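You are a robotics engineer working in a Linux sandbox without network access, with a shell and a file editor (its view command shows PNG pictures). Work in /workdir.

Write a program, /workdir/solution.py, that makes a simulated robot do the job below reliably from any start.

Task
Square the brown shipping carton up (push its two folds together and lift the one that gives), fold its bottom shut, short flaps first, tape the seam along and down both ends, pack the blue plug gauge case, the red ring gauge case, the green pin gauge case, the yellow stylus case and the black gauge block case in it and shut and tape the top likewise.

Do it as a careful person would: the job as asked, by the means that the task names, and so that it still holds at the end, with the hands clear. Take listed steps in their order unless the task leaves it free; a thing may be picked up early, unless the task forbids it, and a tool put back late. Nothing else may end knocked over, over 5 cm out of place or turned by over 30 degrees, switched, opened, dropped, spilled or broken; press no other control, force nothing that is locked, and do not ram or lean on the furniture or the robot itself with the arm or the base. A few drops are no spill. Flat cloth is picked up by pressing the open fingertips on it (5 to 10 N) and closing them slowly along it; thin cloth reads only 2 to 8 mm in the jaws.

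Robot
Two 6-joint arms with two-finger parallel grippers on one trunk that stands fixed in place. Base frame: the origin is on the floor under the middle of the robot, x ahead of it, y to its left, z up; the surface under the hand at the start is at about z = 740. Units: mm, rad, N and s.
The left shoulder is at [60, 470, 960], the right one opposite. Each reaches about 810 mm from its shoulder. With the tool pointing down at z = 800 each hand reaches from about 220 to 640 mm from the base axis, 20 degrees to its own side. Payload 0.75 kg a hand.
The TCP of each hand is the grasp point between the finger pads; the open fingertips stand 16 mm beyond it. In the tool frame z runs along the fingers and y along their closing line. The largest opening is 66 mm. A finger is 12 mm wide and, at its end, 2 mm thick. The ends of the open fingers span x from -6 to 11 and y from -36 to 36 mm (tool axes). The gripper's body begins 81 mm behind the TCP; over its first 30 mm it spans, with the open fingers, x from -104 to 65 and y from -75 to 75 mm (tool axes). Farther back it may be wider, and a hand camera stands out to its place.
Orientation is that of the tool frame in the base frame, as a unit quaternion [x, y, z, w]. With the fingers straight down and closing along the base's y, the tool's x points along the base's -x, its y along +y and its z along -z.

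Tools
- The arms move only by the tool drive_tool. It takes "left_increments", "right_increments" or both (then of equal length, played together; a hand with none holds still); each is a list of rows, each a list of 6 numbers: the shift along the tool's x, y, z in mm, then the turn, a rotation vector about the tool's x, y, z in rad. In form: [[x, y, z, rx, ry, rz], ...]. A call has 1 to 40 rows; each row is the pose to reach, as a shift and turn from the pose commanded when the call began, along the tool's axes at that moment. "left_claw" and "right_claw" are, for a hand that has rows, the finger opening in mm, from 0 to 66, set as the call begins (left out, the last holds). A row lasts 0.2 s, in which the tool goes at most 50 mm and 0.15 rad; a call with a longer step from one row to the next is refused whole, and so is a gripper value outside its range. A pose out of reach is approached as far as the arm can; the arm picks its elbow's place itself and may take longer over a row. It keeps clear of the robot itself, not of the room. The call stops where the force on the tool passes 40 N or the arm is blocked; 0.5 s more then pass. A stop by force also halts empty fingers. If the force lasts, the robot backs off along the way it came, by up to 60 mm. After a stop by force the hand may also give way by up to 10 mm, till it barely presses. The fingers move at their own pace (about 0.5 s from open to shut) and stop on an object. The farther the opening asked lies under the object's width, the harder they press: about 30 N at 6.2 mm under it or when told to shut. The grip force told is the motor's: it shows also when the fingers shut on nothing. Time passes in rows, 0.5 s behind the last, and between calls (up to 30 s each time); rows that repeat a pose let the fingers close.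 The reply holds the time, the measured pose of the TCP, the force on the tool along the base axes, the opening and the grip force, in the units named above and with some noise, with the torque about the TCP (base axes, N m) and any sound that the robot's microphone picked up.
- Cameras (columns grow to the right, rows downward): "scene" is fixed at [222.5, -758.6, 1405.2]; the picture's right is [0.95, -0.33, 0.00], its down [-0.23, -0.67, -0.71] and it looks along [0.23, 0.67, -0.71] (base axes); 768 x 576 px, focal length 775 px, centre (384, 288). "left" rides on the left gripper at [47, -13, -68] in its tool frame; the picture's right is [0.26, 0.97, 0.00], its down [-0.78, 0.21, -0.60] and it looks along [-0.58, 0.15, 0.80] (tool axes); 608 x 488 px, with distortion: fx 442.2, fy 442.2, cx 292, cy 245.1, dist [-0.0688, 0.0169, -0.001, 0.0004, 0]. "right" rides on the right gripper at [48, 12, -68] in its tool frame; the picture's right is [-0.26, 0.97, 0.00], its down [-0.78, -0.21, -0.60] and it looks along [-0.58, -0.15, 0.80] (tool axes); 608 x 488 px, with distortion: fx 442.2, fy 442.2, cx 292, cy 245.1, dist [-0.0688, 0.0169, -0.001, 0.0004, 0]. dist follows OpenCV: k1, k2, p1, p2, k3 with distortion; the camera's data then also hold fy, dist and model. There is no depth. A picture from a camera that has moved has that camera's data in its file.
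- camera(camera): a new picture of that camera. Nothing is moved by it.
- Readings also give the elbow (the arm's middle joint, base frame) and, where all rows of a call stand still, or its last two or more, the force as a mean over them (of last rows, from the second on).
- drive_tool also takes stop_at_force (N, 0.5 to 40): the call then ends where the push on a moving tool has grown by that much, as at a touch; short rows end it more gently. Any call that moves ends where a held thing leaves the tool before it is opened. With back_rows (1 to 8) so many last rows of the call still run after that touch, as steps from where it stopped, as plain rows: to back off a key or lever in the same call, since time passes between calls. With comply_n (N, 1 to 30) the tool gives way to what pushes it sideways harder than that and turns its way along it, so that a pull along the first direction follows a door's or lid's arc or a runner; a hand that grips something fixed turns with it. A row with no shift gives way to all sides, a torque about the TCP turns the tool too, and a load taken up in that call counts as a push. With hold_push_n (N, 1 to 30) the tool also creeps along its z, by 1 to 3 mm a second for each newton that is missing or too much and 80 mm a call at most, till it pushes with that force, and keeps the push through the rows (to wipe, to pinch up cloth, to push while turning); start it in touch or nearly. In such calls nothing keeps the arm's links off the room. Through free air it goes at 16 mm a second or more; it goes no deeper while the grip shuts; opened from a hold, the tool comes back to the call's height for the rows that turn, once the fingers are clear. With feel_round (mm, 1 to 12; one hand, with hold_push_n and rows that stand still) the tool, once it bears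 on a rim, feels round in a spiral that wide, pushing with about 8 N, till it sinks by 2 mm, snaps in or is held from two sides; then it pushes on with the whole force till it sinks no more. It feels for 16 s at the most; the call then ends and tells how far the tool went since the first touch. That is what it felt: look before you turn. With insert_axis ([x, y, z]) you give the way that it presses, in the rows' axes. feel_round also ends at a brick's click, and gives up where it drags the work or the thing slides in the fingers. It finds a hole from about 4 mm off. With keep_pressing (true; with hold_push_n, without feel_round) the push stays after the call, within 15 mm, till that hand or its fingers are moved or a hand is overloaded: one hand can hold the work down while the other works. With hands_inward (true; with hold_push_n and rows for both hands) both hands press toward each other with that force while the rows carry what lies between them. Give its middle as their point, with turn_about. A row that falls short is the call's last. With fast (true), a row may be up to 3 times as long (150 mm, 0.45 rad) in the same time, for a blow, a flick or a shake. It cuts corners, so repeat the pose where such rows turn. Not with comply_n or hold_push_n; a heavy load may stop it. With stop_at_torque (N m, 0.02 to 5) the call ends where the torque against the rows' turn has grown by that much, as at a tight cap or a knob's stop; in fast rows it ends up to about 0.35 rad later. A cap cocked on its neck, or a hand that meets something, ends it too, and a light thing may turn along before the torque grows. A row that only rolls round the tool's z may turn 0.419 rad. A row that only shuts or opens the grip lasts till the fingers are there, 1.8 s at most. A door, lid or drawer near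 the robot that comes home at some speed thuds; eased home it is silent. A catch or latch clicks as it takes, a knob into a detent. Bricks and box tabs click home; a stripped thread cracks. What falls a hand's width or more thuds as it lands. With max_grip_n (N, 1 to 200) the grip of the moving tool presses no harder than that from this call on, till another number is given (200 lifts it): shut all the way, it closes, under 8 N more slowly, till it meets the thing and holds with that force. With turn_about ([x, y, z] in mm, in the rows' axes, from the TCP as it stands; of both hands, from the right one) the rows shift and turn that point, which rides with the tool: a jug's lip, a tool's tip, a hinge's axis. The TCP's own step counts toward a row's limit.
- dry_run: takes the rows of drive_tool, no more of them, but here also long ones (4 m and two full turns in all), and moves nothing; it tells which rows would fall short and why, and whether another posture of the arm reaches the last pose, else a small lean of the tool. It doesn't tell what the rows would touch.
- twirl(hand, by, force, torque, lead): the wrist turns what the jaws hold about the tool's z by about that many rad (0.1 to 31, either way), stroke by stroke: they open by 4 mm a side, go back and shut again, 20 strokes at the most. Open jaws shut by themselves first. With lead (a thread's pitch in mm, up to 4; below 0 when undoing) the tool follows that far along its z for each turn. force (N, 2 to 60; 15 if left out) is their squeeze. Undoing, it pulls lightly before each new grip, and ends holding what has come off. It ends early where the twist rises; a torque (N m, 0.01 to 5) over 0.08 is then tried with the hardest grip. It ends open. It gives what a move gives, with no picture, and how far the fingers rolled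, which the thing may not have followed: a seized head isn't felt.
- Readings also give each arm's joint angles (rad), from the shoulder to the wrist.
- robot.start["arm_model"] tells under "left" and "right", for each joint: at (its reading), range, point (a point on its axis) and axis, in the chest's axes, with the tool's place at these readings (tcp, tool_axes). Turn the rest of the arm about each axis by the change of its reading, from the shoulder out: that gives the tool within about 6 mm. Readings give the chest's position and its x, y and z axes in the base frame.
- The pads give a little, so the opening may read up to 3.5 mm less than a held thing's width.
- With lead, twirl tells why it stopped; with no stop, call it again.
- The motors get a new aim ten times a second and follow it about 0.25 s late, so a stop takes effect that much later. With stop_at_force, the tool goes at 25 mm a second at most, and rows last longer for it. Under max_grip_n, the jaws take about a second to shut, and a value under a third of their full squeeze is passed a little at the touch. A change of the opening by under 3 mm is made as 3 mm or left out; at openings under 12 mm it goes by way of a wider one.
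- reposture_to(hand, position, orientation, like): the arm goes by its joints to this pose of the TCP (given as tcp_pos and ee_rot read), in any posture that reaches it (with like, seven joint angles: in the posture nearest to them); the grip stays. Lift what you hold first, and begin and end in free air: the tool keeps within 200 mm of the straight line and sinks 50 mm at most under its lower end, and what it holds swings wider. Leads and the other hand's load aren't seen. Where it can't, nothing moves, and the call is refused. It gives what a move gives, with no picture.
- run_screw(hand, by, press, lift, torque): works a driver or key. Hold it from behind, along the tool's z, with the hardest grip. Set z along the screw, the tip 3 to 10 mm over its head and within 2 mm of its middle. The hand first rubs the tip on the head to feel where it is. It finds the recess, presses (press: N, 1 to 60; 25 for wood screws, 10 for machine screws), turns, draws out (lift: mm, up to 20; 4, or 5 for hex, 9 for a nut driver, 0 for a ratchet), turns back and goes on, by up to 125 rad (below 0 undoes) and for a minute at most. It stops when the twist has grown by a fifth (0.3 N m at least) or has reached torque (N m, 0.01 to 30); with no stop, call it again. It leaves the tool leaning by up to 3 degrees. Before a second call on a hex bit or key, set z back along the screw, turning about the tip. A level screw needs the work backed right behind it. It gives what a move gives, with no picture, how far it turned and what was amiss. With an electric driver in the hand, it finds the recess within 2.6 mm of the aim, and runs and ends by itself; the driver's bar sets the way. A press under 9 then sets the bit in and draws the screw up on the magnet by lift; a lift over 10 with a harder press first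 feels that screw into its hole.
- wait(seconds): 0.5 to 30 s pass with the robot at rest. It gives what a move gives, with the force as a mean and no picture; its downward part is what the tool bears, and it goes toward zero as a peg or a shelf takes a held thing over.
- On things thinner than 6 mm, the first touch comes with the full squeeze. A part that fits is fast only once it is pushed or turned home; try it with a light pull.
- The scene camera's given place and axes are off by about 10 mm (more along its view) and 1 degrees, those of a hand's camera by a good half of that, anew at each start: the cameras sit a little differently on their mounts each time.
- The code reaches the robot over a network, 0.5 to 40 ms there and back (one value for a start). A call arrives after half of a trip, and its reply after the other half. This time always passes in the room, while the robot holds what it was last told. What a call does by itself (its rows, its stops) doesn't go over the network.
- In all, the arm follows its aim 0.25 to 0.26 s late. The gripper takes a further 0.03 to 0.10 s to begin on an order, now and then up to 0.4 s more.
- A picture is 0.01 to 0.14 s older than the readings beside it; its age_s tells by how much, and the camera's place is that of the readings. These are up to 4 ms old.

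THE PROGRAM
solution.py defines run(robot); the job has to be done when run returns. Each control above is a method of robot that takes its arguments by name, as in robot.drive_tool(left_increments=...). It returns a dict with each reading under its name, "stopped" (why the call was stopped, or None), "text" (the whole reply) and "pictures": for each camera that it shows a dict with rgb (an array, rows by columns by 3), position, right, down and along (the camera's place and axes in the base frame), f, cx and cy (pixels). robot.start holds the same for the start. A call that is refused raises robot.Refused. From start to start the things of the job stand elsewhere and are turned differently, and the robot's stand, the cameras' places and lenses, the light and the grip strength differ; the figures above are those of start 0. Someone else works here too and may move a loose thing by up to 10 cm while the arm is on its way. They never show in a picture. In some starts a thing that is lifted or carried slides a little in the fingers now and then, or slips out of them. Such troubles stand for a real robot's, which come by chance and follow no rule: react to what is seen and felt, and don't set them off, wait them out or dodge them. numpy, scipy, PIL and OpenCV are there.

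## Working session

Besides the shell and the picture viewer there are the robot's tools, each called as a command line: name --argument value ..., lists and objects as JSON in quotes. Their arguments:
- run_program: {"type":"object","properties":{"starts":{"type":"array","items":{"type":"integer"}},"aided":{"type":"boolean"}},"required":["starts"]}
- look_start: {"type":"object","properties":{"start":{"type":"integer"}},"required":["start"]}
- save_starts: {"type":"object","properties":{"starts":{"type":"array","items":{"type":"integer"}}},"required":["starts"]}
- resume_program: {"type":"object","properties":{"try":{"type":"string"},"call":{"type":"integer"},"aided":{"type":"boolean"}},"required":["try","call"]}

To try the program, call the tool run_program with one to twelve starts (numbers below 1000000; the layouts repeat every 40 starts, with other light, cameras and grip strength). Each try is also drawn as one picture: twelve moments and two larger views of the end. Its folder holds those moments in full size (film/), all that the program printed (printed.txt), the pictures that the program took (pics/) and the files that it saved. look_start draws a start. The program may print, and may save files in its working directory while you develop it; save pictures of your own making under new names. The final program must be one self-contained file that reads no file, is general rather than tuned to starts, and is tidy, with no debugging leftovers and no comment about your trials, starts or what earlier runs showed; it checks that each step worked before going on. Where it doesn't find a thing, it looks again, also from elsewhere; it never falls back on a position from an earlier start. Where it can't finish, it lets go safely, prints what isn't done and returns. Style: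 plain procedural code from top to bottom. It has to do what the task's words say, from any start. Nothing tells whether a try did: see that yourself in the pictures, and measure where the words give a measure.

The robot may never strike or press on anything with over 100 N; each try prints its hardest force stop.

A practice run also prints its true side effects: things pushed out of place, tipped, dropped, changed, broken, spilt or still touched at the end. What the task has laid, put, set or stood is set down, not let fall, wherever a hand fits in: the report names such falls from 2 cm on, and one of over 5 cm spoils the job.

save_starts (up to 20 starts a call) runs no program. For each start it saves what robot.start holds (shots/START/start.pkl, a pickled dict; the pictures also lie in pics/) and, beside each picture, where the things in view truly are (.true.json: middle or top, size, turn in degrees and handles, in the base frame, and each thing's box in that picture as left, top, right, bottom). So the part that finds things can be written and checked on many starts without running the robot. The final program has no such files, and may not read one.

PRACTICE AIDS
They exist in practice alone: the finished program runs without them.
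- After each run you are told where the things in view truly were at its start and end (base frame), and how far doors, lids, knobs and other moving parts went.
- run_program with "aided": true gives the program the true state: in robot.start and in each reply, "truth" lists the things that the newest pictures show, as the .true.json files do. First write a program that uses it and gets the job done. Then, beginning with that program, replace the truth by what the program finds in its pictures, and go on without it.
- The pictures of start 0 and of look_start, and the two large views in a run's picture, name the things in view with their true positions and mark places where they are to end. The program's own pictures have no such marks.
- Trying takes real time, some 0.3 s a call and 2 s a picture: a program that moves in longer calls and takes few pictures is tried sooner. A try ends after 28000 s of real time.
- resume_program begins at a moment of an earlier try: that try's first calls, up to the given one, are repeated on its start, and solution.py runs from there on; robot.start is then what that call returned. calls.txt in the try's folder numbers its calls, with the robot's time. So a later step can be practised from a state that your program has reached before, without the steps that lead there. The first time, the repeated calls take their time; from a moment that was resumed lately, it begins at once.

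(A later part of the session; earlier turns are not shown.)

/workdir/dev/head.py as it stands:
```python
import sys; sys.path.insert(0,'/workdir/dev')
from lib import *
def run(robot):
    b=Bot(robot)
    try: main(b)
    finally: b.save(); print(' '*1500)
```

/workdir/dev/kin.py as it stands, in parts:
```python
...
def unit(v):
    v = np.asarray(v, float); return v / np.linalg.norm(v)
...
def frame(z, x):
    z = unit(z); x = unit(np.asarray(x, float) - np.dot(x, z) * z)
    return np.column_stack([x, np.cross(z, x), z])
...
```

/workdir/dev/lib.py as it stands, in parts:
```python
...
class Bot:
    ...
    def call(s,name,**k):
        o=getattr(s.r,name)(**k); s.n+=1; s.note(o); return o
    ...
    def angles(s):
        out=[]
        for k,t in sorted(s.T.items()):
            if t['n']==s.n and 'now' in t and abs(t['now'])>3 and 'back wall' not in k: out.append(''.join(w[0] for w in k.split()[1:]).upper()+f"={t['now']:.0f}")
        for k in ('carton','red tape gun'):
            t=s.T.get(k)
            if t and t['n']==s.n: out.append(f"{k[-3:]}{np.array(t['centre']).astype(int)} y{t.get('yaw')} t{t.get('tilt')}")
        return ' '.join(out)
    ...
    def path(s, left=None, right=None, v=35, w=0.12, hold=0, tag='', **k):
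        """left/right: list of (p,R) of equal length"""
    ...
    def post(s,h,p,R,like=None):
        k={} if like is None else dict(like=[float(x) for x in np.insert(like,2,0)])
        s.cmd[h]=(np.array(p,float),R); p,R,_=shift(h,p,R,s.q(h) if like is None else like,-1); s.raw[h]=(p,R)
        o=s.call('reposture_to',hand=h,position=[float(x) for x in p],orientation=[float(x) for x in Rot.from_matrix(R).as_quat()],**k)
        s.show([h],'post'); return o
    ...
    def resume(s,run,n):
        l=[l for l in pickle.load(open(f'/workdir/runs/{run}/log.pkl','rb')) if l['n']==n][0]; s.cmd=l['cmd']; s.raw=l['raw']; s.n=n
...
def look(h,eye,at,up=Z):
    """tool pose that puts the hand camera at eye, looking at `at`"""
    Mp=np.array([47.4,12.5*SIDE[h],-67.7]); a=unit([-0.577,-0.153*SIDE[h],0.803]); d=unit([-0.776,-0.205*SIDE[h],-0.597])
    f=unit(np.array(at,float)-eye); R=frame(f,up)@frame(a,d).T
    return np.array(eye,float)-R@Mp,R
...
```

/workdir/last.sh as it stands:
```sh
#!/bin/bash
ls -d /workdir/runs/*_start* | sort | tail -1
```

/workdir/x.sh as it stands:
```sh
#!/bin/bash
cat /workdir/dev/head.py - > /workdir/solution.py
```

```bash
cd /workdir; cat $(./last.sh)/printed.txt | cut -c1-330
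```

```text
#1  l p[397 151 953] e[-3  1  3] r[0 0 0] F[-6  6 -2] w66  | #1  r p[ 398 -397  955] e[-2  3  5] r[ 1 -1  0] F[0 0 3] w66  | ton[ 410 -100  742] y-90.0 t0 gun[ 435 -470  769] y0.0 t0
#4  l p[410  40 796] e[0 2 4] r[0 0 0] F[-4  3  1] w66  | #4  r p[ 411 -394  831] e[1 2 6] r[1 0 0] F[2 0 2] w66  | ton[ 410 -100  742] y-90.0 t0 gun[ 435 -470  769] y0.0 t0
#5  l p[409  38 758] e[-1 -1 12] r[0 0 0] F[-8 12 15] w66  | #5  r p[ 413 -390  757] e[3 6 9] r[ 1 -1  0] F[-3 -1 14] w66  | ton[ 410 -100  742] y-90.0 t0 gun[ 434 -471  769] y0.0 t0
#6  l p[422  20 759] e[12 10 12] r[ 0 -1  0] F[-8 25 18] w66  | #6  r p[ 412 -384  757] e[  2 -18   4] r[0 0 0] F[ -5 -23   9] w66  | ton[ 407 -102  743] y-89.0 t0 gun[ 434 -471  769] y0.0 t0
#7 8 l p[424  21 759] e[14 12 11] r[ 0 -1  0] F[-8 23 16] w66  | #7 8 r p[ 407 -384  759] e[ -3 -18 -11] r[-1  1 -1] F[  2 -19  -3] w66  | ton[ 407 -102  743] y-91.0 t1 gun[ 434 -471  769] y0.0 t0
#8 14 l p[424  20 759] e[14 13 11] r[ 0 -1  0] F[-8 26 18] w66  | #8 14 r p[ 406 -384  773] e[ -4 -17 -11] r[-1  2 -2] F[  3 -17  -3] w66  | LW=7 RW=7 ton[ 407 -102  743] y-91.0 t1 gun[ 434 -471  769] y0.0 t0
#10 25 l p[425  17 759] e[15 12 11] r[ 0 -1  0] F[-8 22 16] w66  | #10 25 r p[ 404 -381  802] e[ -6 -10 -11] r[ 0  2 -2] F[ 1 -9 -4] w66  | LW=18 RW=18 ton[ 407 -106  743] y-91.0 t1 gun[ 434 -471  769] y0.0 t0
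#11 45 l p[426  -5 759] e[16 11 11] r[ 0 -1  0] F[-8 22 13] w66  | #11 45 r p[ 407 -379  850] e[ -3  -9 -10] r[ 0  2 -2] F[ 1 -7 -1] w66  | LW=37 RW=37 ton[ 408 -129  743] y-91.0 t1 gun[ 434 -471  769] y0.0 t0
#13 70 l p[430 -49 759] e[20 14 12] r[ 0 -1  0] F[-7 25 15] w66  | #13 70 r p[ 411 -369  895] e[  1 -10  -2] r[ 0  0 -2] F[ 1 -8  6] w66  | LW=64 RW=63 ton[ 412 -174  743] y-91.0 t1
  !! reach left 600.6848559320821
                                                                                                                                                                                                                                                                                                                                          
Traceback (most recent call last):
  File "solution.py", line 5, in run
    try: main(b)
         ~~~~^^^
  File "solution.py", line 26, in main
    b.path(left=[p[0] for p in P],right=[p[1] for p in P],v=6 if t<30 else 12,tag=str(t))
    ~~~~~~^^^^^^^^^^^^^^^^^^^^^^^^^^^^^^^^^^^^^^^^^^^^^^^^^^^^^^^^^^^^^^^^^^^^^^^^^^^^^^^
  File "/workdir/dev/lib.py", line 69, in path
    if abs(q[4])<0.15 or np.any(q<LIM[:,0]) or np.any(q>LIM[:,1]): raise RuntimeError(f'joint {h} {q} {p}')
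                                                                   ^^^^^^^^^^^^^^^^^^^^^^^^^^^^^^^^^^^^^^^^
RuntimeError: joint left [ 0.9  1.2  0.6  0.3  1.  -0.8] [410.6 -99.5 750. ]
```

```bash
cd /workdir; ./x.sh <<'E'
def main(b):
    b.resume('015_start38',13)
    u=Y; C=np.array([410,-100,743.5])
    def RL(a): a=rad(a); return frame(-Z*np.cos(a)-u*np.sin(a),u)
    def RR(a): a=rad(a); return frame(-Z*np.cos(a)-u*np.sin(a),-u)
    L=lambda p,a=27:(p-RL(a)@[-5,0,13],RL(a))
    Rt=lambda p,a=0:(p-RR(a)@[-8,0,6],RR(a))
    def pose(t,k=8):
        s=77; d=-u*np.cos(rad(t))+Z*np.sin(rad(t))
        return Rt(C-u*(115+s)+d*(163-k),np.interp(t,[20,100],[0,25]))
    t0=70
    for t in (90,105,120,135,150):
        P=[pose(x) for x in np.linspace(t0,t,4)[1:]]; t0=t
        b.path(right=P,v=12,tag=str(t),hold=2); print(b.o['right_mean force'])
        if t==105:
            b.by('left',[-15,30,15]); b.by('left',[0,150,70])
        b.pic('scene'); print(b.angles())
    for t in (135,120,105,90,80):
        P=[pose(x) for x in np.linspace(t0,t,4)[1:]]; t0=t
        b.path(right=P,v=12,tag=str(t),hold=2); print(b.o['right_mean force'])
    b.by('right',[0,-20,40])
    b.pic('left','right','scene')
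    for i in range(3): b.call('wait',seconds=10); print(b.angles())
E
```

```text
(no output)
```

resume_program --try "runs/015_start38" --call 13 --aided true

```text
start 38: the program ran to its end; ended at 73 s after 24 calls; force stops 1, the hardest at 40 N; side effects: none; picture: runs/016_start38/film.png
truly, at the start (base frame, mm): brown shipping carton middle [410.0, -100.0, 742.0], turned -90.0 degrees; blue plug gauge case middle [492.0, 206.0, 758.0], turned -90.0 degrees; brown shipping carton inside top [365.0, -100.0, 823.0], turned -90.0 degrees; red ring gauge case middle [512.0, 120.0, 759.0], turned -90.0 degrees; green pin gauge case middle [350.0, 120.0, 760.0], turned -90.0 degrees; yellow stylus case middle [365.0, 206.0, 757.0], turned -90.0 degrees; black gauge block case middle [430.0, 120.0, 758.0], turned -90.0 degrees; grey outgoing tray middle [430.0, 160.0, 748.0], turned -90.0 degrees; brown shipping carton left bottom flap middle [323.0, -65.0, 748.0], turned to 0.0 degrees (shut 90.0, open 0.0); brown shipping carton front bottom flap middle [319.0, -100.0, 742.0], turned to 0.0 degrees (shut 90.0, open 0.0); brown shipping carton left wall middle [410.0, -65.0, 748.0], turned to 2.0 degrees (shut 90.0, open 0.0); brown shipping carton back bottom flap middle [319.0, -260.0, 751.0], turned to 0.0 degrees (shut 90.0, open 0.0); brown shipping carton back wall middle [410.0, -260.0, 751.0], turned to 178.0 degrees (shut 90.0, open 0.0); brown shipping carton right bottom flap middle [323.0, -295.0, 745.0], turned to -0.0 degrees (shut 90.0, open 0.0); brown shipping carton left top flap middle [497.0, -65.0, 748.0], turned to 0.0 degrees (shut 90.0, open 0.0); brown shipping carton front top flap middle [501.0, -100.0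, 742.0], turned to 0.0 degrees (shut 90.0, open 0.0)
truly, at the end (base frame, mm): brown shipping carton middle [409.0, -154.0, 742.0], turned -86.0 degrees; blue plug gauge case middle [492.0, 206.0, 758.0], turned -90.0 degrees; brown shipping carton inside top [364.0, -157.0, 823.0], turned -86.0 degrees; red ring gauge case middle [512.0, 120.0, 759.0], turned -90.0 degrees; green pin gauge case middle [350.0, 120.0, 760.0], turned -90.0 degrees; yellow stylus case middle [365.0, 206.0, 757.0], turned -90.0 degrees; black gauge block case middle [430.0, 120.0, 758.0], turned -90.0 degrees; grey outgoing tray middle [430.0, 160.0, 748.0], turned -90.0 degrees; brown shipping carton back wall middle [419.0, -301.0, 808.0], turned to 157.2 degrees (shut 90.0, open 0.0); brown shipping carton back bottom flap middle [328.0, -307.0, 808.0], turned to -0.0 degrees (shut 90.0, open 0.0); brown shipping carton right wall middle [422.0, -343.0, 773.0], turned to 22.8 degrees (shut 90.0, open 0.0); brown shipping carton back top flap middle [510.0, -295.0, 808.0], turned to -0.8 degrees (shut 90.0, open 0.0); brown shipping carton right bottom flap middle [334.0, -349.0, 773.0], turned to 0.3 degrees (shut 90.0, open 0.0); brown shipping carton right top flap middle [509.0, -337.0, 774.0], turned to 1.1 degrees (shut 90.0, open 0.0); red tape gun middle [434.0, -471.0, 769.0], turned 0.0 degrees; brown shipping carton left wall middle [406.0, -112.0, 776.0], turned to 22.8 degrees (shut 90.0, open 0.0)
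truly, parts that move: brown shipping carton left bottom flap turns from 90 (shut) to 0 (open) degrees: 0 at the start, 0 to 0 on the way, 0 at the end; brown shipping carton front bottom flap turns from 90 (shut) to 0 (open) degrees: 0 at the start, 0 to 0.4 on the way, 0.4 at the end; brown shipping carton left wall turns from 90 (shut) to 0 (open) degrees: 2 at the start, 2 to 75.4 on the way, 22.8 at the end; brown shipping carton back bottom flap turns from 90 (shut) to 0 (open) degrees: 0 at the start, 0 to 0 on the way, -0 at the end; brown shipping carton back wall turns from 90 (shut) to 0 (open) degrees: 178 at the start, 104.6 to 178 on the way, 157.2 at the end; brown shipping carton right bottom flap turns from 90 (shut) to 0 (open) degrees: -0 at the start, -0 to 0.4 on the way, 0.3 at the end; brown shipping carton left top flap turns from 90 (shut) to 0 (open) degrees: 0 at the start, -0.9 to 0 on the way, -0.8 at the end; brown shipping carton front top flap turns from 90 (shut) to 0 (open) degrees: 0 at the start, 0 to 2 on the way, 1.3 at the end
1  0  0] F[ 6  7 -3] w66  | LW=23 ton[ 409 -154  742] y-86.0 t0
[5.65, 6.3, -2.16]
#27 120 r p[ 407 -219  878] e[-3  1 -9] r[-1  1  0] F[ 6  5 -2] w66  | LW=23 RW=23 ton[ 409 -154  742] y-86.0 t0
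[5.45, 5.97, -1.43]
#28 105 r p[ 407 -255  896] e[-3  1 -6] r[-1  1  0] F[6 5 0] w66  | LW=23 RW=23 ton[ 409 -154  742] y-86.0 t0
[5.8, 5.31, -0.98]
#29 90 r p[ 408 -295  901] e[-2  2 -6] r[0 1 0] F[ 6  5 -1] w66  | LW=23 RW=23 ton[ 409 -154  742] y-86.0 t0 gun[ 434 -471  769] y0.0 t0
[5.71, 5.0, -1.1]
#30 80 r p[ 408 -323  899] e[-2  1 -5] r[0 1 0] F[ 6  4 -1] w66  | RW=23 ton[ 409 -154  742] y-86.0 t0 gun[ 434 -471  769] y0.0 t0
[5.91, 3.79, -0.99]
#31  r p[ 406 -344  935] e[ -4   0 -10] r[0 1 0] F[ 0  0 -3] w66  | LW=23 RW=23 ton[ 409 -154  742] y-86.0 t0 gun[ 434 -471  769] y0.0 t0
LW=23 RW=23 ton[ 409 -154  742] y-86.0 t0 gun[ 434 -471  769] y0.0 t0
LW=23 RW=23 ton[ 409 -154  742] y-86.0 t0 gun[ 434 -471  769] y0.0 t0
LW=23 RW=23 ton[ 409 -154  742] y-86.0 t0 gun[ 434 -471  769] y0.0 t0
```

```bash
cd /workdir; cat $(./last.sh)/printed.txt | cut -c1-230
```

```text
#14 90 r p[ 420 -340  910] e[ 10 -43   3] r[-3  2 -1] F[ -7 -36   2] w66  | LW=75 RW=75 ton[ 414 -179  744] y-91.0 t2
[-8.18, -35.01, 1.81]
LW=75 RW=75 ton[ 414 -179  744] y-91.0 t2
#16 105 r p[ 427 -341  909] e[0 0 0] r[0 0 0] F[3 0 0] w66 row 4 (right hand): the force on the tool passed its limit at 40 | LW=75 RW=75 ton[ 419 -176  744] y-89.0 t1
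[-8.18, -35.01, 1.81]
#17  l p[410 -20 759] e[15 14 -4] r[0 1 2] F[ 6 -8 -4] w66  | LW=23 RW=23 ton[ 409 -154  742] y-86.0 t0
#18  l p[409 125 834] e[14  9  1] r[0 1 2] F[ 5 -5 -2] w66  | LW=23 RW=23 ton[ 409 -154  742] y-86.0 t0 gun[ 434 -471  769] y0.0 t0
LW=23 RW=23 ton[ 409 -154  742] y-86.0 t0 gun[ 434 -471  769] y0.0 t0
#20 120 r p[ 409 -221  893] e[-1 -1  6] r[ 0 -1  0] F[-5 -5  1] w66  | LW=23 RW=23 ton[ 409 -154  742] y-86.0 t0
[-5.3, -5.39, -0.55]
LW=23 RW=23 ton[ 409 -154  742] y-86.0 t0
#22 135 r p[ 410 -189  869] e[ 0 -2  7] r[ 0 -1  0] F[-4 -6  0] w66  | LW=23 ton[ 409 -154  742] y-86.0 t0
[-5.68, -6.05, 0.2]
LW=23 ton[ 409 -154  742] y-86.0 t0
#24 150 r p[ 410 -164  837] e[ 0 -2  7] r[ 0 -1  0] F[-6 -6  1] w66  | LW=23 ton[ 409 -154  742] y-86.0 t0
[-4.67, -5.91, 0.99]
LW=23 ton[ 409 -154  742] y-86.0 t0
#26 135 r p[ 407 -186  852] e[ -3   1 -10] r[-1  0  0] F[ 6  7 -3] w66  | LW=23 ton[ 409 -154  742] y-86.0 t0
[5.65, 6.3, -2.16]
#27 120 r p[ 407 -219  878] e[-3  1 -9] r[-1  1  0] F[ 6  5 -2] w66  | LW=23 RW=23 ton[ 409 -154  742] y-86.0 t0
[5.45, 5.97, -1.43]
#28 105 r p[ 407 -255  896] e[-3  1 -6] r[-1  1  0] F[6 5 0] w66  | LW=23 RW=23 ton[ 409 -154  742] y-86.0 t0
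[5.8, 5.31, -0.98]
#29 90 r p[ 408 -295  901] e[-2  2 -6] r[0 1 0] F[ 6  5 -1] w66  | LW=23 RW=23 ton[ 409 -154  742] y-86.0 t0 gun[ 434 -471  769] y0.0 t0
[5.71, 5.0, -1.1]
#30 80 r p[ 408 -323  899] e[-2  1 -5] r[0 1 0] F[ 6  4 -1] w66  | RW=23 ton[ 409 -154  742] y-86.0 t0 gun[ 434 -471  769] y0.0 t0
[5.91, 3.79, -0.99]
#31  r p[ 406 -344  935] e[ -4   0 -10] r[0 1 0] F[ 0  0 -3] w66  | LW=23 RW=23 ton[ 409 -154  742] y-86.0 t0 gun[ 434 -471  769] y0.0 t0
LW=23 RW=23 ton[ 409 -154  742] y-86.0 t0 gun[ 434 -471  769] y0.0 t0
LW=23 RW=23 ton[ 409 -154  742] y-86.0 t0 gun[ 434 -471  769] y0.0 t0
LW=23 RW=23 ton[ 409 -154  742] y-86.0 t0 gun[ 434 -471  769] y0.0 t0
                                                                                                                                                                                                                                      
```

```bash
cd /workdir; ./x.sh <<'E'
def main(b):
    b.resume('015_start38',13)
    u=Y; C=np.array([410,-100,743.5])
    def RR(a): a=rad(a); return frame(-Z*np.cos(a)-u*np.sin(a),-u)
    Rt=lambda p,a=0:(p-RR(a)@[-8,0,6],RR(a))
    def pose(t,k=8):
        s=77; d=-u*np.cos(rad(t))+Z*np.sin(rad(t))
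        return Rt(C-u*(115+s)+d*(163-k),25)
    b.path(right=[pose(68,16)],v=6,hold=2)
    b.pic('scene')
    b.by('left',[0,8,10],v=4,hold=2)
    b.by('left',[0,5,10],v=4,hold=2)
    b.by('left',[0,0,50],v=6,hold=2)
    b.pic('scene')
    t0=68
    for t in (80,90,105,120,135,150):
        P=[pose(x,16) for x in np.linspace(t0,t,4)[1:]]; t0=t
        b.path(right=P,v=12,tag=str(t),hold=2)
        if t==90:
            b.by('left',[0,150,70])
        b.pic('scene')
    for t in (135,120,105,90,80):
        P=[pose(x) for x in np.linspace(t0,t,4)[1:]]; t0=t
        b.path(right=P,v=12,tag=str(t),hold=2)
    b.by('right',[0,-20,40])
    b.pic('left','right','scene')
    for i in range(3): b.call('wait',seconds=10); print(b.angles())
E
```

```text
(no output)
```

resume_program --try "runs/015_start38" --call 13 --aided true

```text
start 38: the program ran to its end; ended at 79 s after 31 calls; force stops 0; side effects: none; picture: runs/017_start38/film.png
truly, at the start (base frame, mm): brown shipping carton middle [410.0, -100.0, 742.0], turned -90.0 degrees; blue plug gauge case middle [492.0, 206.0, 758.0], turned -90.0 degrees; brown shipping carton inside top [365.0, -100.0, 823.0], turned -90.0 degrees; red ring gauge case middle [512.0, 120.0, 759.0], turned -90.0 degrees; green pin gauge case middle [350.0, 120.0, 760.0], turned -90.0 degrees; yellow stylus case middle [365.0, 206.0, 757.0], turned -90.0 degrees; black gauge block case middle [430.0, 120.0, 758.0], turned -90.0 degrees; grey outgoing tray middle [430.0, 160.0, 748.0], turned -90.0 degrees; brown shipping carton left bottom flap middle [323.0, -65.0, 748.0], turned to 0.0 degrees (shut 90.0, open 0.0); brown shipping carton front bottom flap middle [319.0, -100.0, 742.0], turned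 to 0.0 degrees (shut 90.0, open 0.0); brown shipping carton left wall middle [410.0, -65.0, 748.0], turned to 2.0 degrees (shut 90.0, open 0.0); brown shipping carton back bottom flap middle [319.0, -260.0, 751.0], turned to 0.0 degrees (shut 90.0, open 0.0); brown shipping carton back wall middle [410.0, -260.0, 751.0], turned to 178.0 degrees (shut 90.0, open 0.0); brown shipping carton right bottom flap middle [323.0, -295.0, 745.0], turned to -0.0 degrees (shut 90.0, open 0.0); brown shipping carton left top flap middle [497.0, -65.0, 748.0], turned to 0.0 degrees (shut 90.0, open 0.0); brown shipping carton front top flap middle [501.0, -100.0, 742.0], turned to 0.0 degrees (shut 90.0, open 0.0)
truly, at the end (base frame, mm): brown shipping carton middle [392.0, -94.0, 742.0], turned -85.0 degrees; blue plug gauge case middle [492.0, 206.0, 758.0], turned -90.0 degrees; brown shipping carton inside top [348.0, -97.0, 823.0], turned -85.0 degrees; red ring gauge case middle [512.0, 120.0, 759.0], turned -90.0 degrees; green pin gauge case middle [350.0, 120.0, 760.0], turned -90.0 degrees; yellow stylus case middle [365.0, 206.0, 757.0], turned -90.0 degrees; black gauge block case middle [430.0, 120.0, 758.0], turned -90.0 degrees; grey outgoing tray middle [430.0, 160.0, 748.0], turned -90.0 degrees; brown shipping carton back wall middle [404.0, -239.0, 811.0], turned to 155.9 degrees (shut 90.0, open 0.0); brown shipping carton right wall middle [408.0, -282.0, 775.0], turned to 24.2 degrees (shut 90.0, open 0.0); brown shipping carton back bottom flap middle [313.0, -247.0, 811.0], turned to 0.0 degrees (shut 90.0, open 0.0); brown shipping carton left wall middle [389.0, -51.0, 778.0], turned to 24.2 degrees (shut 90.0, open 0.0); brown shipping carton back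 top flap middle [495.0, -232.0, 812.0], turned to -0.8 degrees (shut 90.0, open 0.0); brown shipping carton left top flap middle [476.0, -44.0, 778.0], turned to -0.3 degrees (shut 90.0, open 0.0); brown shipping carton right bottom flap middle [321.0, -289.0, 775.0], turned to 0.3 degrees (shut 90.0, open 0.0); brown shipping carton right top flap middle [495.0, -274.0, 775.0], turned to 1.1 degrees (shut 90.0, open 0.0)
truly, parts that move: brown shipping carton left bottom flap turns from 90 (shut) to 0 (open) degrees: 0 at the start, 0 to 0.1 on the way, 0.1 at the end; brown shipping carton front bottom flap turns from 90 (shut) to 0 (open) degrees: 0 at the start, 0 to 0.6 on the way, 0.6 at the end; brown shipping carton left wall turns from 90 (shut) to 0 (open) degrees: 2 at the start, 2 to 83 on the way, 24.2 at the end; brown shipping carton back bottom flap turns from 90 (shut) to 0 (open) degrees: 0 at the start, 0 to 0 on the way, 0 at the end; brown shipping carton back wall turns from 90 (shut) to 0 (open) degrees: 178 at the start, 97 to 178 on the way, 155.9 at the end; brown shipping carton right bottom flap turns from 90 (shut) to 0 (open) degrees: -0 at the start, -0 to 0.4 on the way, 0.3 at the end; brown shipping carton left top flap turns from 90 (shut) to 0 (open) degrees: 0 at the start, -0.9 to 0 on the way, -0.3 at the end; brown shipping carton front top flap turns from 90 (shut) to 0 (open) degrees: 0 at the start, 0 to 1.2 on the way, 0.9 at the end
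 0 0] F[-5 -6  0] w66  | LW=26 RW=26 ton[392 -95 742] y-85.0 t0
#31 150 r p[ 411 -170  830] e[ 1 -1  4] r[0 0 0] F[-5 -5  2] w66  | LW=24 RW=24 ton[392 -94 742] y-85.0 t0
#33 135 r p[ 408 -185  849] e[ -2   2 -13] r[0 1 0] F[ 6  6 -3] w66  | LW=24 RW=24 ton[392 -94 742] y-85.0 t0
#34 120 r p[ 407 -217  874] e[ -3   2 -12] r[-1  1  0] F[ 6  6 -2] w66  | LW=24 RW=24 ton[392 -94 742] y-85.0 t0
#35 105 r p[ 408 -255  892] e[ -2   2 -10] r[0 1 0] F[ 6  6 -2] w66  | LW=24 RW=24 ton[392 -94 742] y-85.0 t0
#36 90 r p[ 409 -294  897] e[ -1   3 -10] r[0 2 0] F[ 6  4 -1] w66  | LW=24 RW=24 ton[392 -94 742] y-85.0 t0
#37 80 r p[ 410 -320  896] e[ 0  4 -9] r[0 2 0] F[ 5  5 -1] w66  | LW=24 RW=24 ton[392 -94 742] y-85.0 t0 gun[ 434 -471  769] y0.0 t0
#38  r p[ 410 -340  935] e[  0   3 -10] r[0 1 0] F[ 3  3 -2] w66  | LW=24 RW=24 ton[392 -94 742] y-85.0 t0 gun[ 434 -471  769] y0.0 t0
LW=24 RW=24 ton[392 -94 742] y-85.0 t0
LW=24 RW=24 ton[392 -94 742] y-85.0 t0
LW=24 RW=24 ton[392 -94 742] y-85.0 t0
```

```bash
cd /workdir; cat $(./last.sh)/printed.txt | cut -c1-230
```

```text
#14  r p[ 411 -363  899] e[  1 -12  11] r[ 0 -1 -1] F[ -7 -12  15] w66  | LW=66 RW=66 ton[ 412 -176  743] y-91.0 t1
#16  l p[425 -49 759] e[15  6  1] r[ 0 -1  1] F[12 -5  5] w65  | LW=66 RW=66 ton[ 411 -175  743] y-90.0 t1
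#17  l p[419 -45 759] e[ 9  5 -9] r[0 0 1] F[ 9 -5  2] w65  | LW=65 RW=65 ton[ 406 -171  743] y-89.0 t1
#18  l p[413 -41 791] e[  3   9 -27] r[2 1 1] F[ 7 -3 -5] w66  | LW=72 RW=72 ton[ 402 -165  759] y-88.0 t9
#20 80 r p[ 411 -334  905] e[  1 -12   8] r[-1  0  1] F[ -8 -14   9] w66  | LW=81 RW=81 ton[ 404 -164  760] y-88.0 t9
#22 90 r p[ 415 -324  906] e[  5 -27   7] r[-2  0 -1] F[ -9 -27   7] w66  | LW=83 RW=83 ton[ 413 -157  762] y-90.0 t10
#23  l p[411  97 878] e[  1  -3 -10] r[1 1 0] F[ 5 -5  0] w66  | LW=26 RW=26 ton[392 -95 742] y-85.0 t0
#25 105 r p[ 409 -260  897] e[-1 -1  3] r[1 0 0] F[-5 -5 -1] w66  | LW=26 RW=26 ton[392 -95 742] y-85.0 t0
#27 120 r p[ 410 -225  883] e[ 0 -1  3] r[1 0 0] F[-5 -5  0] w66  | LW=26 RW=26 ton[392 -95 742] y-85.0 t0
#29 135 r p[ 410 -194  861] e[ 0 -1  5] r[1 0 0] F[-5 -6  0] w66  | LW=26 RW=26 ton[392 -95 742] y-85.0 t0
#31 150 r p[ 411 -170  830] e[ 1 -1  4] r[0 0 0] F[-5 -5  2] w66  | LW=24 RW=24 ton[392 -94 742] y-85.0 t0
#33 135 r p[ 408 -185  849] e[ -2   2 -13] r[0 1 0] F[ 6  6 -3] w66  | LW=24 RW=24 ton[392 -94 742] y-85.0 t0
#34 120 r p[ 407 -217  874] e[ -3   2 -12] r[-1  1  0] F[ 6  6 -2] w66  | LW=24 RW=24 ton[392 -94 742] y-85.0 t0
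#35 105 r p[ 408 -255  892] e[ -2   2 -10] r[0 1 0] F[ 6  6 -2] w66  | LW=24 RW=24 ton[392 -94 742] y-85.0 t0
#36 90 r p[ 409 -294  897] e[ -1   3 -10] r[0 2 0] F[ 6  4 -1] w66  | LW=24 RW=24 ton[392 -94 742] y-85.0 t0
#37 80 r p[ 410 -320  896] e[ 0  4 -9] r[0 2 0] F[ 5  5 -1] w66  | LW=24 RW=24 ton[392 -94 742] y-85.0 t0 gun[ 434 -471  769] y0.0 t0
#38  r p[ 410 -340  935] e[  0   3 -10] r[0 1 0] F[ 3  3 -2] w66  | LW=24 RW=24 ton[392 -94 742] y-85.0 t0 gun[ 434 -471  769] y0.0 t0
LW=24 RW=24 ton[392 -94 742] y-85.0 t0
LW=24 RW=24 ton[392 -94 742] y-85.0 t0
LW=24 RW=24 ton[392 -94 742] y-85.0 t0
                                                                                                                                                                                                                                      
```

```bash
cd /workdir; ./x.sh <<'E'
def main(b):
    b.resume('017_start38',22)
    b.call('wait',seconds=30); print(b.angles())
    b.call('wait',seconds=30); print(b.angles())
    b.call('wait',seconds=30); print(b.angles())
    b.pic('scene')
    b.by('left',[0,150,70])
    b.by('right',[0,-20,60])
    b.pic('scene')
    for i in range(2): b.call('wait',seconds=10); print(b.angles())
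    b.path(left=[([300,300,1000],frame(-Z,Y))])
    for y in (-60,-260):
        p,R=look('right',[430,y-40,1020],[680,y,880],-Z)
        b.post('right',p,R); b.pic('right')
E
```

```text
(no output)
```

resume_program --try "runs/017_start38" --call 22 --aided true

```text
start 38: the program ran to its end; ended at 148 s after 14 calls; force stops 0; side effects: none; picture: runs/018_start38/film.png
truly, at the start (base frame, mm): brown shipping carton middle [410.0, -100.0, 742.0], turned -90.0 degrees; blue plug gauge case middle [492.0, 206.0, 758.0], turned -90.0 degrees; brown shipping carton inside top [365.0, -100.0, 823.0], turned -90.0 degrees; red ring gauge case middle [512.0, 120.0, 759.0], turned -90.0 degrees; green pin gauge case middle [350.0, 120.0, 760.0], turned -90.0 degrees; yellow stylus case middle [365.0, 206.0, 757.0], turned -90.0 degrees; black gauge block case middle [430.0, 120.0, 758.0], turned -90.0 degrees; grey outgoing tray middle [430.0, 160.0, 748.0], turned -90.0 degrees; brown shipping carton left bottom flap middle [323.0, -65.0, 748.0], turned to 0.0 degrees (shut 90.0, open 0.0); brown shipping carton front bottom flap middle [319.0, -100.0, 742.0], turned to 0.0 degrees (shut 90.0, open 0.0); brown shipping carton left wall middle [410.0, -65.0, 748.0], turned to 2.0 degrees (shut 90.0, open 0.0); brown shipping carton back bottom flap middle [319.0, -260.0, 751.0], turned to 0.0 degrees (shut 90.0, open 0.0); brown shipping carton back wall middle [410.0, -260.0, 751.0], turned to 178.0 degrees (shut 90.0, open 0.0); brown shipping carton right bottom flap middle [323.0, -295.0, 745.0], turned to -0.0 degrees (shut 90.0, open 0.0); brown shipping carton left top flap middle [497.0, -65.0, 748.0], turned to 0.0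 degrees (shut 90.0, open 0.0); brown shipping carton front top flap middle [501.0, -100.0, 742.0], turned to 0.0 degrees (shut 90.0, open 0.0)
truly, at the end (base frame, mm): brown shipping carton middle [394.0, -102.0, 742.0], turned -86.0 degrees; blue plug gauge case middle [492.0, 206.0, 758.0], turned -90.0 degrees; brown shipping carton inside top [349.0, -105.0, 823.0], turned -86.0 degrees; red ring gauge case middle [512.0, 120.0, 759.0], turned -90.0 degrees; green pin gauge case middle [350.0, 120.0, 760.0], turned -90.0 degrees; yellow stylus case middle [365.0, 206.0, 757.0], turned -90.0 degrees; black gauge block case middle [430.0, 120.0, 758.0], turned -90.0 degrees; brown shipping carton back top flap middle [495.0, -231.0, 829.0], turned to -0.7 degrees (shut 90.0, open 0.0); brown shipping carton back wall middle [404.0, -238.0, 829.0], turned to 148.8 degrees (shut 90.0, open 0.0); brown shipping carton right top flap middle [494.0, -279.0, 784.0], turned to 1.0 degrees (shut 90.0, open 0.0); brown shipping carton right wall middle [407.0, -286.0, 784.0], turned to 31.2 degrees (shut 90.0, open 0.0); brown shipping carton back bottom flap middle [313.0, -244.0, 829.0], turned to 0.0 degrees (shut 90.0, open 0.0); brown shipping carton right bottom flap middle [320.0, -292.0, 784.0], turned to 0.3 degrees (shut 90.0, open 0.0); red tape gun middle [434.0, -471.0, 769.0], turned 0.0 degrees; parcel leaflet middle [720.0, -170.0, 873.0], turned -90.0 degrees; brown shipping carton front top flap middle [485.0, -95.0, 742.0], turned to 0.8 degrees (shut 90.0, open 0.0)
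truly, parts that move: brown shipping carton left bottom flap turns from 90 (shut) to 0 (open) degrees: 0 at the start, 0 to 0.1 on the way, 0.1 at the end; brown shipping carton front bottom flap turns from 90 (shut) to 0 (open) degrees: 0 at the start, 0 to 0.5 on the way, 0.5 at the end; brown shipping carton left wall turns from 90 (shut) to 0 (open) degrees: 2 at the start, 2 to 87 on the way, 31.2 at the end; brown shipping carton back bottom flap turns from 90 (shut) to 0 (open) degrees: 0 at the start, 0 to 0 on the way, 0 at the end; brown shipping carton back wall turns from 90 (shut) to 0 (open) degrees: 178 at the start, 93 to 178 on the way, 148.8 at the end; brown shipping carton right bottom flap turns from 90 (shut) to 0 (open) degrees: -0 at the start, -0 to 0.4 on the way, 0.3 at the end; brown shipping carton left top flap turns from 90 (shut) to 0 (open) degrees: 0 at the start, -0.9 to 0 on the way, -0.3 at the end; brown shipping carton front top flap turns from 90 (shut) to 0 (open) degrees: 0 at the start, 0 to 1.2 on the way, 0.8 at the end
LW=85 RW=85 ton[ 415 -154  765] y-90.0 t12
LW=86 RW=86 ton[ 416 -154  767] y-90.0 t13
LW=87 RW=87 ton[ 416 -155  769] y-90.0 t14
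#27  l p[411  97 878] e[  1  -3 -10] r[1 1 0] F[ 6 -4 -2] w66  | LW=34 RW=34 ton[ 394 -102  742] y-86.0 t0 gun[ 434 -471  769] y0.0 t0
#28  r p[ 408 -315  947] e[ -2   2 -12] r[0 2 0] F[-1  0 -2] w66  | LW=34 RW=34 ton[ 394 -102  742] y-86.0 t0 gun[ 434 -471  769] y0.0 t0
LW=34 RW=34 ton[ 394 -102  742] y-86.0 t0 gun[ 434 -471  769] y0.0 t0
LW=34 RW=34 ton[ 394 -102  742] y-86.0 t0 gun[ 434 -471  769] y0.0 t0
#32  l p[302 296 999] e[ 2 -4 -1] r[-1  0  0] F[ 4 -3  0] w66  | LW=34 RW=34 ton[ 394 -102  742] y-86.0 t0 gun[ 434 -471  769] y0.0 t0
#33 post r p[505 -91 978] e[ 2 -2 -2] r[ 0  0 -1] F[0 0 2] w66  | LW=34 RW=34 ton[ 394 -102  742] y-86.0 t0
#35 post r p[ 504 -287  962] e[  2   2 -18] r[-1  2  0] F[ 4  3 -5] w66  | LW=31 RW=31 ton[ 394 -102  742] y-86.0 t0 gun[ 434 -471  769] y0.0 t0
```

```bash
cd /workdir; cat $(./last.sh)/printed.txt | cut -c1-230; ls $(./last.sh)/pics
```

```text
LW=85 RW=85 ton[ 415 -154  765] y-90.0 t12
LW=86 RW=86 ton[ 416 -154  767] y-90.0 t13
LW=87 RW=87 ton[ 416 -155  769] y-90.0 t14
#27  l p[411  97 878] e[  1  -3 -10] r[1 1 0] F[ 6 -4 -2] w66  | LW=34 RW=34 ton[ 394 -102  742] y-86.0 t0 gun[ 434 -471  769] y0.0 t0
#28  r p[ 408 -315  947] e[ -2   2 -12] r[0 2 0] F[-1  0 -2] w66  | LW=34 RW=34 ton[ 394 -102  742] y-86.0 t0 gun[ 434 -471  769] y0.0 t0
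LW=34 RW=34 ton[ 394 -102  742] y-86.0 t0 gun[ 434 -471  769] y0.0 t0
LW=34 RW=34 ton[ 394 -102  742] y-86.0 t0 gun[ 434 -471  769] y0.0 t0
#32  l p[302 296 999] e[ 2 -4 -1] r[-1  0  0] F[ 4 -3  0] w66  | LW=34 RW=34 ton[ 394 -102  742] y-86.0 t0 gun[ 434 -471  769] y0.0 t0
#33 post r p[505 -91 978] e[ 2 -2 -2] r[ 0  0 -1] F[0 0 2] w66  | LW=34 RW=34 ton[ 394 -102  742] y-86.0 t0
#35 post r p[ 504 -287  962] e[  2   2 -18] r[-1  2  0] F[ 4  3 -5] w66  | LW=31 RW=31 ton[ 394 -102  742] y-86.0 t0 gun[ 434 -471  769] y0.0 t0
                                                                                                                                                                                                                                      
036_scene.json
036_scene.png
039_scene.json
039_scene.png
046_right.json
046_right.png
048_right.json
048_right.png
```

```bash
cd /workdir; d=$(./last.sh); python3 - <<E
import cv2,numpy as np
ims=[cv2.resize(cv2.rotate(cv2.imread('$d/pics/'+f),cv2.ROTATE_180) if 0 else cv2.imread('$d/pics/'+f),None,fx=1.4,fy=1.4,interpolation=cv2.INTER_CUBIC) for f in ('046_right.png','048_right.png')]
cv2.imwrite('tmp/a.png',np.hstack(ims))
E
```

```text
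(no output)
```

View /workdir/tmp/a.png

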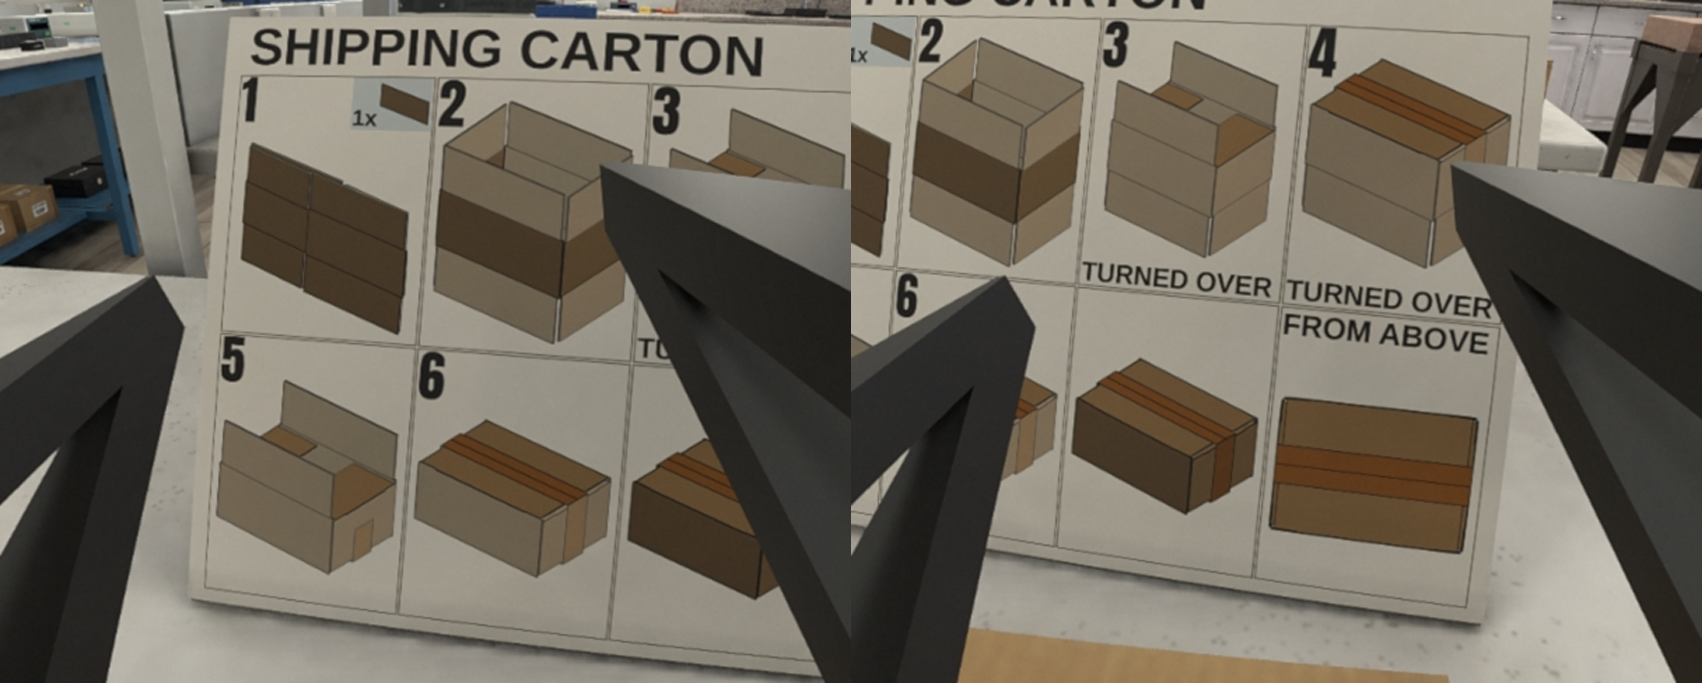

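```bash
cd /workdir; ./x.sh <<'E'
def main(b):
    b.path(left=[([400,150,950],frame(-Z,-X))],right=[([400,-400,950],frame(-Z,-Y))])
    b.pic('right','scene')
    C,R,th=b.ct(); C[2]=743.5; u=-R[:,0]; u[2]=0; u=unit(u); w=np.cross(u,Z)
    def RL(a): a=rad(a); return frame(-Z*np.cos(a)-u*np.sin(a),-w)
    def RR(a): a=rad(a); return frame(-Z*np.cos(a)-u*np.sin(a),-u)
    L=lambda p,a=20:(p-RL(a)@[2.5,33,14],RL(a))
    Rt=lambda p,a=0:(p-RR(a)@[-8,0,6],RR(a))
    FL=C+118*u; FR=C-278*u+Z*6
    b.path(left=[L(FL+u*10+Z*40)],right=[Rt(FR-u*10+Z*70)])
    b.path(left=[L(FL+u*10-Z*7)],right=[Rt(FR-u*10-Z*7)],v=12)
    b.path(left=[L(FL-u*18-Z*4)],right=[Rt(FR+u*20-Z*2)],v=8,hold=2)
    def pose(t):
        s=np.interp(t,[15,45],[0,45]); d=-u*np.cos(rad(t))+Z*np.sin(rad(t))
        s2=47-47/np.tan(rad(np.clip(t,45,105)))
        k=np.interp(t,[0,12,35],[20,20,10])
        return L(FL-u*(s+k-2)-Z*2,np.clip(t+8,20,45)), Rt(C-u*(115+s+s2)+d*(163-k),np.interp(t,[20,100],[0,27]))
    t0=2
    for t in (8,14,25,45,70,90,105):
        P=[pose(x) for x in np.linspace(t0,t,4)[1:]]; t0=t
        b.path(left=[p[0] for p in P],right=[p[1] for p in P],v=6 if t<30 else 12,tag=str(t))
        if t in(14,45,105): b.pic('scene')
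    b.by('left',[0,40,15]); b.by('left',[0,100,80])
    for t in (120,135,148,135,120,105,90,80):
        P=[pose(x)[1] for x in np.linspace(t0,t,4)[1:]]; t0=t
        b.path(right=P,v=12,tag=str(t))
        if t==148: b.pic('scene')
    b.by('right',[0,-20,40])
    b.pic('left','right','scene'); print(b.angles())
E
```

```text
(no output)
```

run_program --starts '[38]' --aided true

```text
start 38: the program ran to its end; ended at 35 s after 31 calls; force stops 0; side effects: none; picture: runs/019_start38/film.png
truly, at the start (base frame, mm): brown shipping carton middle [410.0, -100.0, 742.0], turned -90.0 degrees; blue plug gauge case middle [492.0, 206.0, 758.0], turned -90.0 degrees; brown shipping carton inside top [365.0, -100.0, 823.0], turned -90.0 degrees; red ring gauge case middle [512.0, 120.0, 759.0], turned -90.0 degrees; green pin gauge case middle [350.0, 120.0, 760.0], turned -90.0 degrees; yellow stylus case middle [365.0, 206.0, 757.0], turned -90.0 degrees; black gauge block case middle [430.0, 120.0, 758.0], turned -90.0 degrees; grey outgoing tray middle [430.0, 160.0, 748.0], turned -90.0 degrees; brown shipping carton left bottom flap middle [323.0, -65.0, 748.0], turned to 0.0 degrees (shut 90.0, open 0.0); brown shipping carton front bottom flap middle [319.0, -100.0, 742.0], turned to 0.0 degrees (shut 90.0, open 0.0); brown shipping carton left wall middle [410.0, -65.0, 748.0], turned to 2.0 degrees (shut 90.0, open 0.0); brown shipping carton back bottom flap middle [319.0, -260.0, 751.0], turned to 0.0 degrees (shut 90.0, open 0.0); brown shipping carton back wall middle [410.0, -260.0, 751.0], turned to 178.0 degrees (shut 90.0, open 0.0); brown shipping carton right bottom flap middle [323.0, -295.0, 745.0], turned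 to -0.0 degrees (shut 90.0, open 0.0); brown shipping carton left top flap middle [497.0, -65.0, 748.0], turned to 0.0 degrees (shut 90.0, open 0.0); brown shipping carton front top flap middle [501.0, -100.0, 742.0], turned to 0.0 degrees (shut 90.0, open 0.0)
truly, at the end (base frame, mm): brown shipping carton middle [429.0, -130.0, 742.0], turned -90.0 degrees; blue plug gauge case middle [492.0, 206.0, 758.0], turned -90.0 degrees; red ring gauge case middle [512.0, 120.0, 759.0], turned -90.0 degrees; green pin gauge case middle [350.0, 120.0, 760.0], turned -90.0 degrees; yellow stylus case middle [365.0, 206.0, 757.0], turned -90.0 degrees; black gauge block case middle [430.0, 120.0, 758.0], turned -90.0 degrees; grey outgoing tray middle [430.0, 160.0, 748.0], turned -90.0 degrees; brown shipping carton back wall middle [429.0, -290.0, 754.0], turned to 176.8 degrees (shut 90.0, open 0.0); brown shipping carton right wall middle [429.0, -325.0, 746.0], turned to 3.2 degrees (shut 90.0, open 0.0); brown shipping carton right bottom flap middle [342.0, -325.0, 746.0], turned to -0.0 degrees (shut 90.0, open 0.0); brown shipping carton back bottom flap middle [338.0, -290.0, 754.0], turned to 0.1 degrees (shut 90.0, open 0.0); red tape gun middle [434.0, -471.0, 769.0], turned 0.0 degrees; brown shipping carton right top flap middle [516.0, -325.0, 746.0], turned to -0.0 degrees (shut 90.0, open 0.0); brown shipping carton back top flap middle [520.0, -290.0, 754.0], turned to 0.1 degrees (shut 90.0, open 0.0); brown shipping carton left wall middle [429.0, -95.0, 750.0], turned to 3.2 degrees (shut 90.0, open 0.0); brown shipping carton left top flap middle [517.0, -95.0, 750.0], turned to 0.1 degrees (shut 90.0, open 0.0)
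truly, parts that move: brown shipping carton left bottom flap turns from 90 (shut) to 0 (open) degrees: 0 at the start, 0 to 0 on the way, -0 at the end; brown shipping carton front bottom flap turns from 90 (shut) to 0 (open) degrees: 0 at the start, 0 to 0.9 on the way, 0.4 at the end; brown shipping carton left wall turns from 90 (shut) to 0 (open) degrees: 2 at the start, 2 to 30.4 on the way, 3.2 at the end; brown shipping carton back bottom flap turns from 90 (shut) to 0 (open) degrees: 0 at the start, 0 to 0.1 on the way, 0.1 at the end; brown shipping carton back wall turns from 90 (shut) to 0 (open) degrees: 178 at the start, 149.6 to 178 on the way, 176.8 at the end; brown shipping carton right bottom flap turns from 90 (shut) to 0 (open) degrees: -0 at the start, -0 to -0 on the way, -0 at the end; brown shipping carton left top flap turns from 90 (shut) to 0 (open) degrees: 0 at the start, 0 to 0.1 on the way, 0.1 at the end; brown shipping carton front top flap turns from 90 (shut) to 0 (open) degrees: 0 at the start, 0 to 0.1 on the way, -0 at the end
] r[ 1 -1  0] F[-5 -6  1] w66  | LW=3 RW=3 ton[ 429 -130  742] y-90.0 t0
#21 148 r p[ 412 -197  843] e[ 2 -3  9] r[0 0 0] F[-4 -5  1] w66  | LW=3 RW=3 ton[ 429 -130  742] y-90.0 t0
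#23 135 r p[ 409 -213  853] e[-1  3 -8] r[0 0 0] F[ 5  6 -2] w66  | LW=3 RW=3 ton[ 429 -130  742] y-90.0 t0
#24 120 r p[ 409 -245  878] e[-1  3 -7] r[0 0 0] F[ 6  6 -1] w66  | LW=3 RW=3 ton[ 429 -130  742] y-90.0 t0
#25 105 r p[ 409 -283  894] e[-1  2 -6] r[0 1 0] F[ 5  6 -1] w66  | RW=3 ton[ 429 -130  742] y-90.0 t0 gun[ 434 -471  769] y0.0 t0
#26 90 r p[ 410 -310  900] e[ 0  2 -5] r[0 0 0] F[ 6  4 -1] w66  | LW=3 RW=3 ton[ 429 -130  742] y-90.0 t0 gun[ 434 -471  769] y0.0 t0
#27 80 r p[ 411 -329  899] e[ 1  2 -4] r[0 0 0] F[ 5  4 -1] w66  | LW=3 RW=3 ton[ 429 -130  742] y-90.0 t0 gun[ 434 -471  769] y0.0 t0
#28  r p[ 406 -351  935] e[-4  0 -8] r[0 1 0] F[ 0  1 -4] w66  | LW=3 RW=3 ton[ 429 -130  742] y-90.0 t0 gun[ 434 -471  769] y0.0 t0
LW=3 RW=3 ton[ 429 -130  742] y-90.0 t0 gun[ 434 -471  769] y0.0 t0
```

```bash
cd /workdir; cat $(./last.sh)/printed.txt | sed 's/gun\[[^|]*//; s/| LW[^|]*| #/#/' | cut -c1-230
```

```text
#1  l p[397 152 953] e[-3  2  3] r[0 0 0] F[-6  6 -2] w66  | #1  r p[ 398 -397  955] e[-2  3  5] r[ 1 -1  0] F[0 0 3] w66  | ton[ 410 -100  742] y-90.0 t0 
#4  l p[412   5 809] e[-1  3  1] r[0 0 0] F[-6  6  1] w66  | #4  r p[ 411 -394  831] e[1 2 6] r[1 0 0] F[2 0 2] w66  | ton[ 410 -100  742] y-90.0 t0 
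#5  l p[413   1 767] e[ 1 -1  6] r[0 0 0] F[-1  2  5] w66  | #5  r p[ 413 -391  757] e[3 6 9] r[ 1 -1  0] F[-3 -2 15] w66  | ton[ 410 -100  742] y-90.0 t0 
#6  l p[420 -13 766] e[ 8 13  2] r[1 0 1] F[-12  27  12] w66  | #6  r p[ 412 -383  757] e[  2 -17   4] r[ 0  0 -1] F[ -8 -23  10] w66  | ton[ 414 -100  742] y-91.0 t0 
#7 8 l p[423 -12 766] e[11 14  0] r[2 0 1] F[-9 22  7] w66  | #7 8 r p[ 407 -382  759] e[ -3 -17 -11] r[-1  2 -3] F[  2 -18  -2] w66  | ton[ 414 -100  742] y-92.0 t0 
#8 14 l p[423 -12 767] e[11 13  0] r[2 0 1] F[ 2 12 15] w66  | #8 14 r p[ 405 -381  772] e[ -5 -18 -12] r[-1  2 -4] F[  1 -18  -4] w66  | ton[ 414 -100  745] y-92.0 t2 
#10 25 l p[428 -14 772] e[16 15  1] r[1 0 0] F[ 0 17  9] w66  | #10 25 r p[ 405 -387  802] e[ -5 -14 -11] r[-1  2 -3] F[  0 -15  -3] w66  | ton[ 418 -107  754] y-93.0 t6 
#11 45 l p[432 -29 776] e[20 20  1] r[1 0 2] F[-9 30 12] w66  | #11 45 r p[ 409 -398  850] e[ -1 -23  -9] r[-1  1 -4] F[  0 -19   0] w66  | ton[ 422 -126  769] y-93.0 t13 
#13 70 l p[433 -30 776] e[21 18  2] r[1 0 1] F[-5 24  8] w65  | #13 70 r p[ 412 -372  894] e[  2 -23  -1] r[-1  0 -3] F[ -2 -20   2] w66  | LW=30 RW=30 ton[ 422 -130  761] y-93.0 t9
#14 90 l p[435 -30 777] e[22 18  3] r[1 0 2] F[-3 26 12] w64  | #14 90 r p[ 424 -365  912] e[ 14 -53   6] r[-2  1 -3] F[ -7 -36   7] w66  | LW=28 RW=28 ton[ 426 -130  767] y-91.0 t13
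#15 105 l p[436 -29 777] e[0 0 0] r[0 0 0] F[ 1  1 -1] w66 row 3 (right hand): the arm was blocked (hand on something outsi | #15 105 r p[ 431 -367  908] e[0 0 0] r[0 0 0] F[ 4  0 -1] w66 row 3 (right hand): the arm was blocked (h
#17  l p[433   9 780] e[ -3  -2 -12] r[1 1 0] F[ 5 -4 -3] w66  | LW=3 RW=3 ton[ 429 -130  742] y-90.0 t0 
#18  l p[436 106 865] e[-1 -5 -6] r[0 1 0] F[ 5 -4 -2] w66  | LW=3 RW=3 ton[ 429 -130  742] y-90.0 t0 
#19 120 r p[ 410 -249  893] e[ 0 -1  8] r[ 1 -1  0] F[-5 -4  0] w66  | LW=3 RW=3 ton[ 429 -130  742] y-90.0 t0
#20 135 r p[ 411 -218  869] e[ 1 -2  8] r[ 1 -1  0] F[-5 -6  1] w66  | LW=3 RW=3 ton[ 429 -130  742] y-90.0 t0
#21 148 r p[ 412 -197  843] e[ 2 -3  9] r[0 0 0] F[-4 -5  1] w66  | LW=3 RW=3 ton[ 429 -130  742] y-90.0 t0
#23 135 r p[ 409 -213  853] e[-1  3 -8] r[0 0 0] F[ 5  6 -2] w66  | LW=3 RW=3 ton[ 429 -130  742] y-90.0 t0
#24 120 r p[ 409 -245  878] e[-1  3 -7] r[0 0 0] F[ 6  6 -1] w66  | LW=3 RW=3 ton[ 429 -130  742] y-90.0 t0
#25 105 r p[ 409 -283  894] e[-1  2 -6] r[0 1 0] F[ 5  6 -1] w66  | RW=3 ton[ 429 -130  742] y-90.0 t0 
#26 90 r p[ 410 -310  900] e[ 0  2 -5] r[0 0 0] F[ 6  4 -1] w66  | LW=3 RW=3 ton[ 429 -130  742] y-90.0 t0 
#27 80 r p[ 411 -329  899] e[ 1  2 -4] r[0 0 0] F[ 5  4 -1] w66  | LW=3 RW=3 ton[ 429 -130  742] y-90.0 t0 
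#28  r p[ 406 -351  935] e[-4  0 -8] r[0 1 0] F[ 0  1 -4] w66  | LW=3 RW=3 ton[ 429 -130  742] y-90.0 t0 
LW=3 RW=3 ton[ 429 -130  742] y-90.0 t0 
                                                                                                                                                                                                                                      
```

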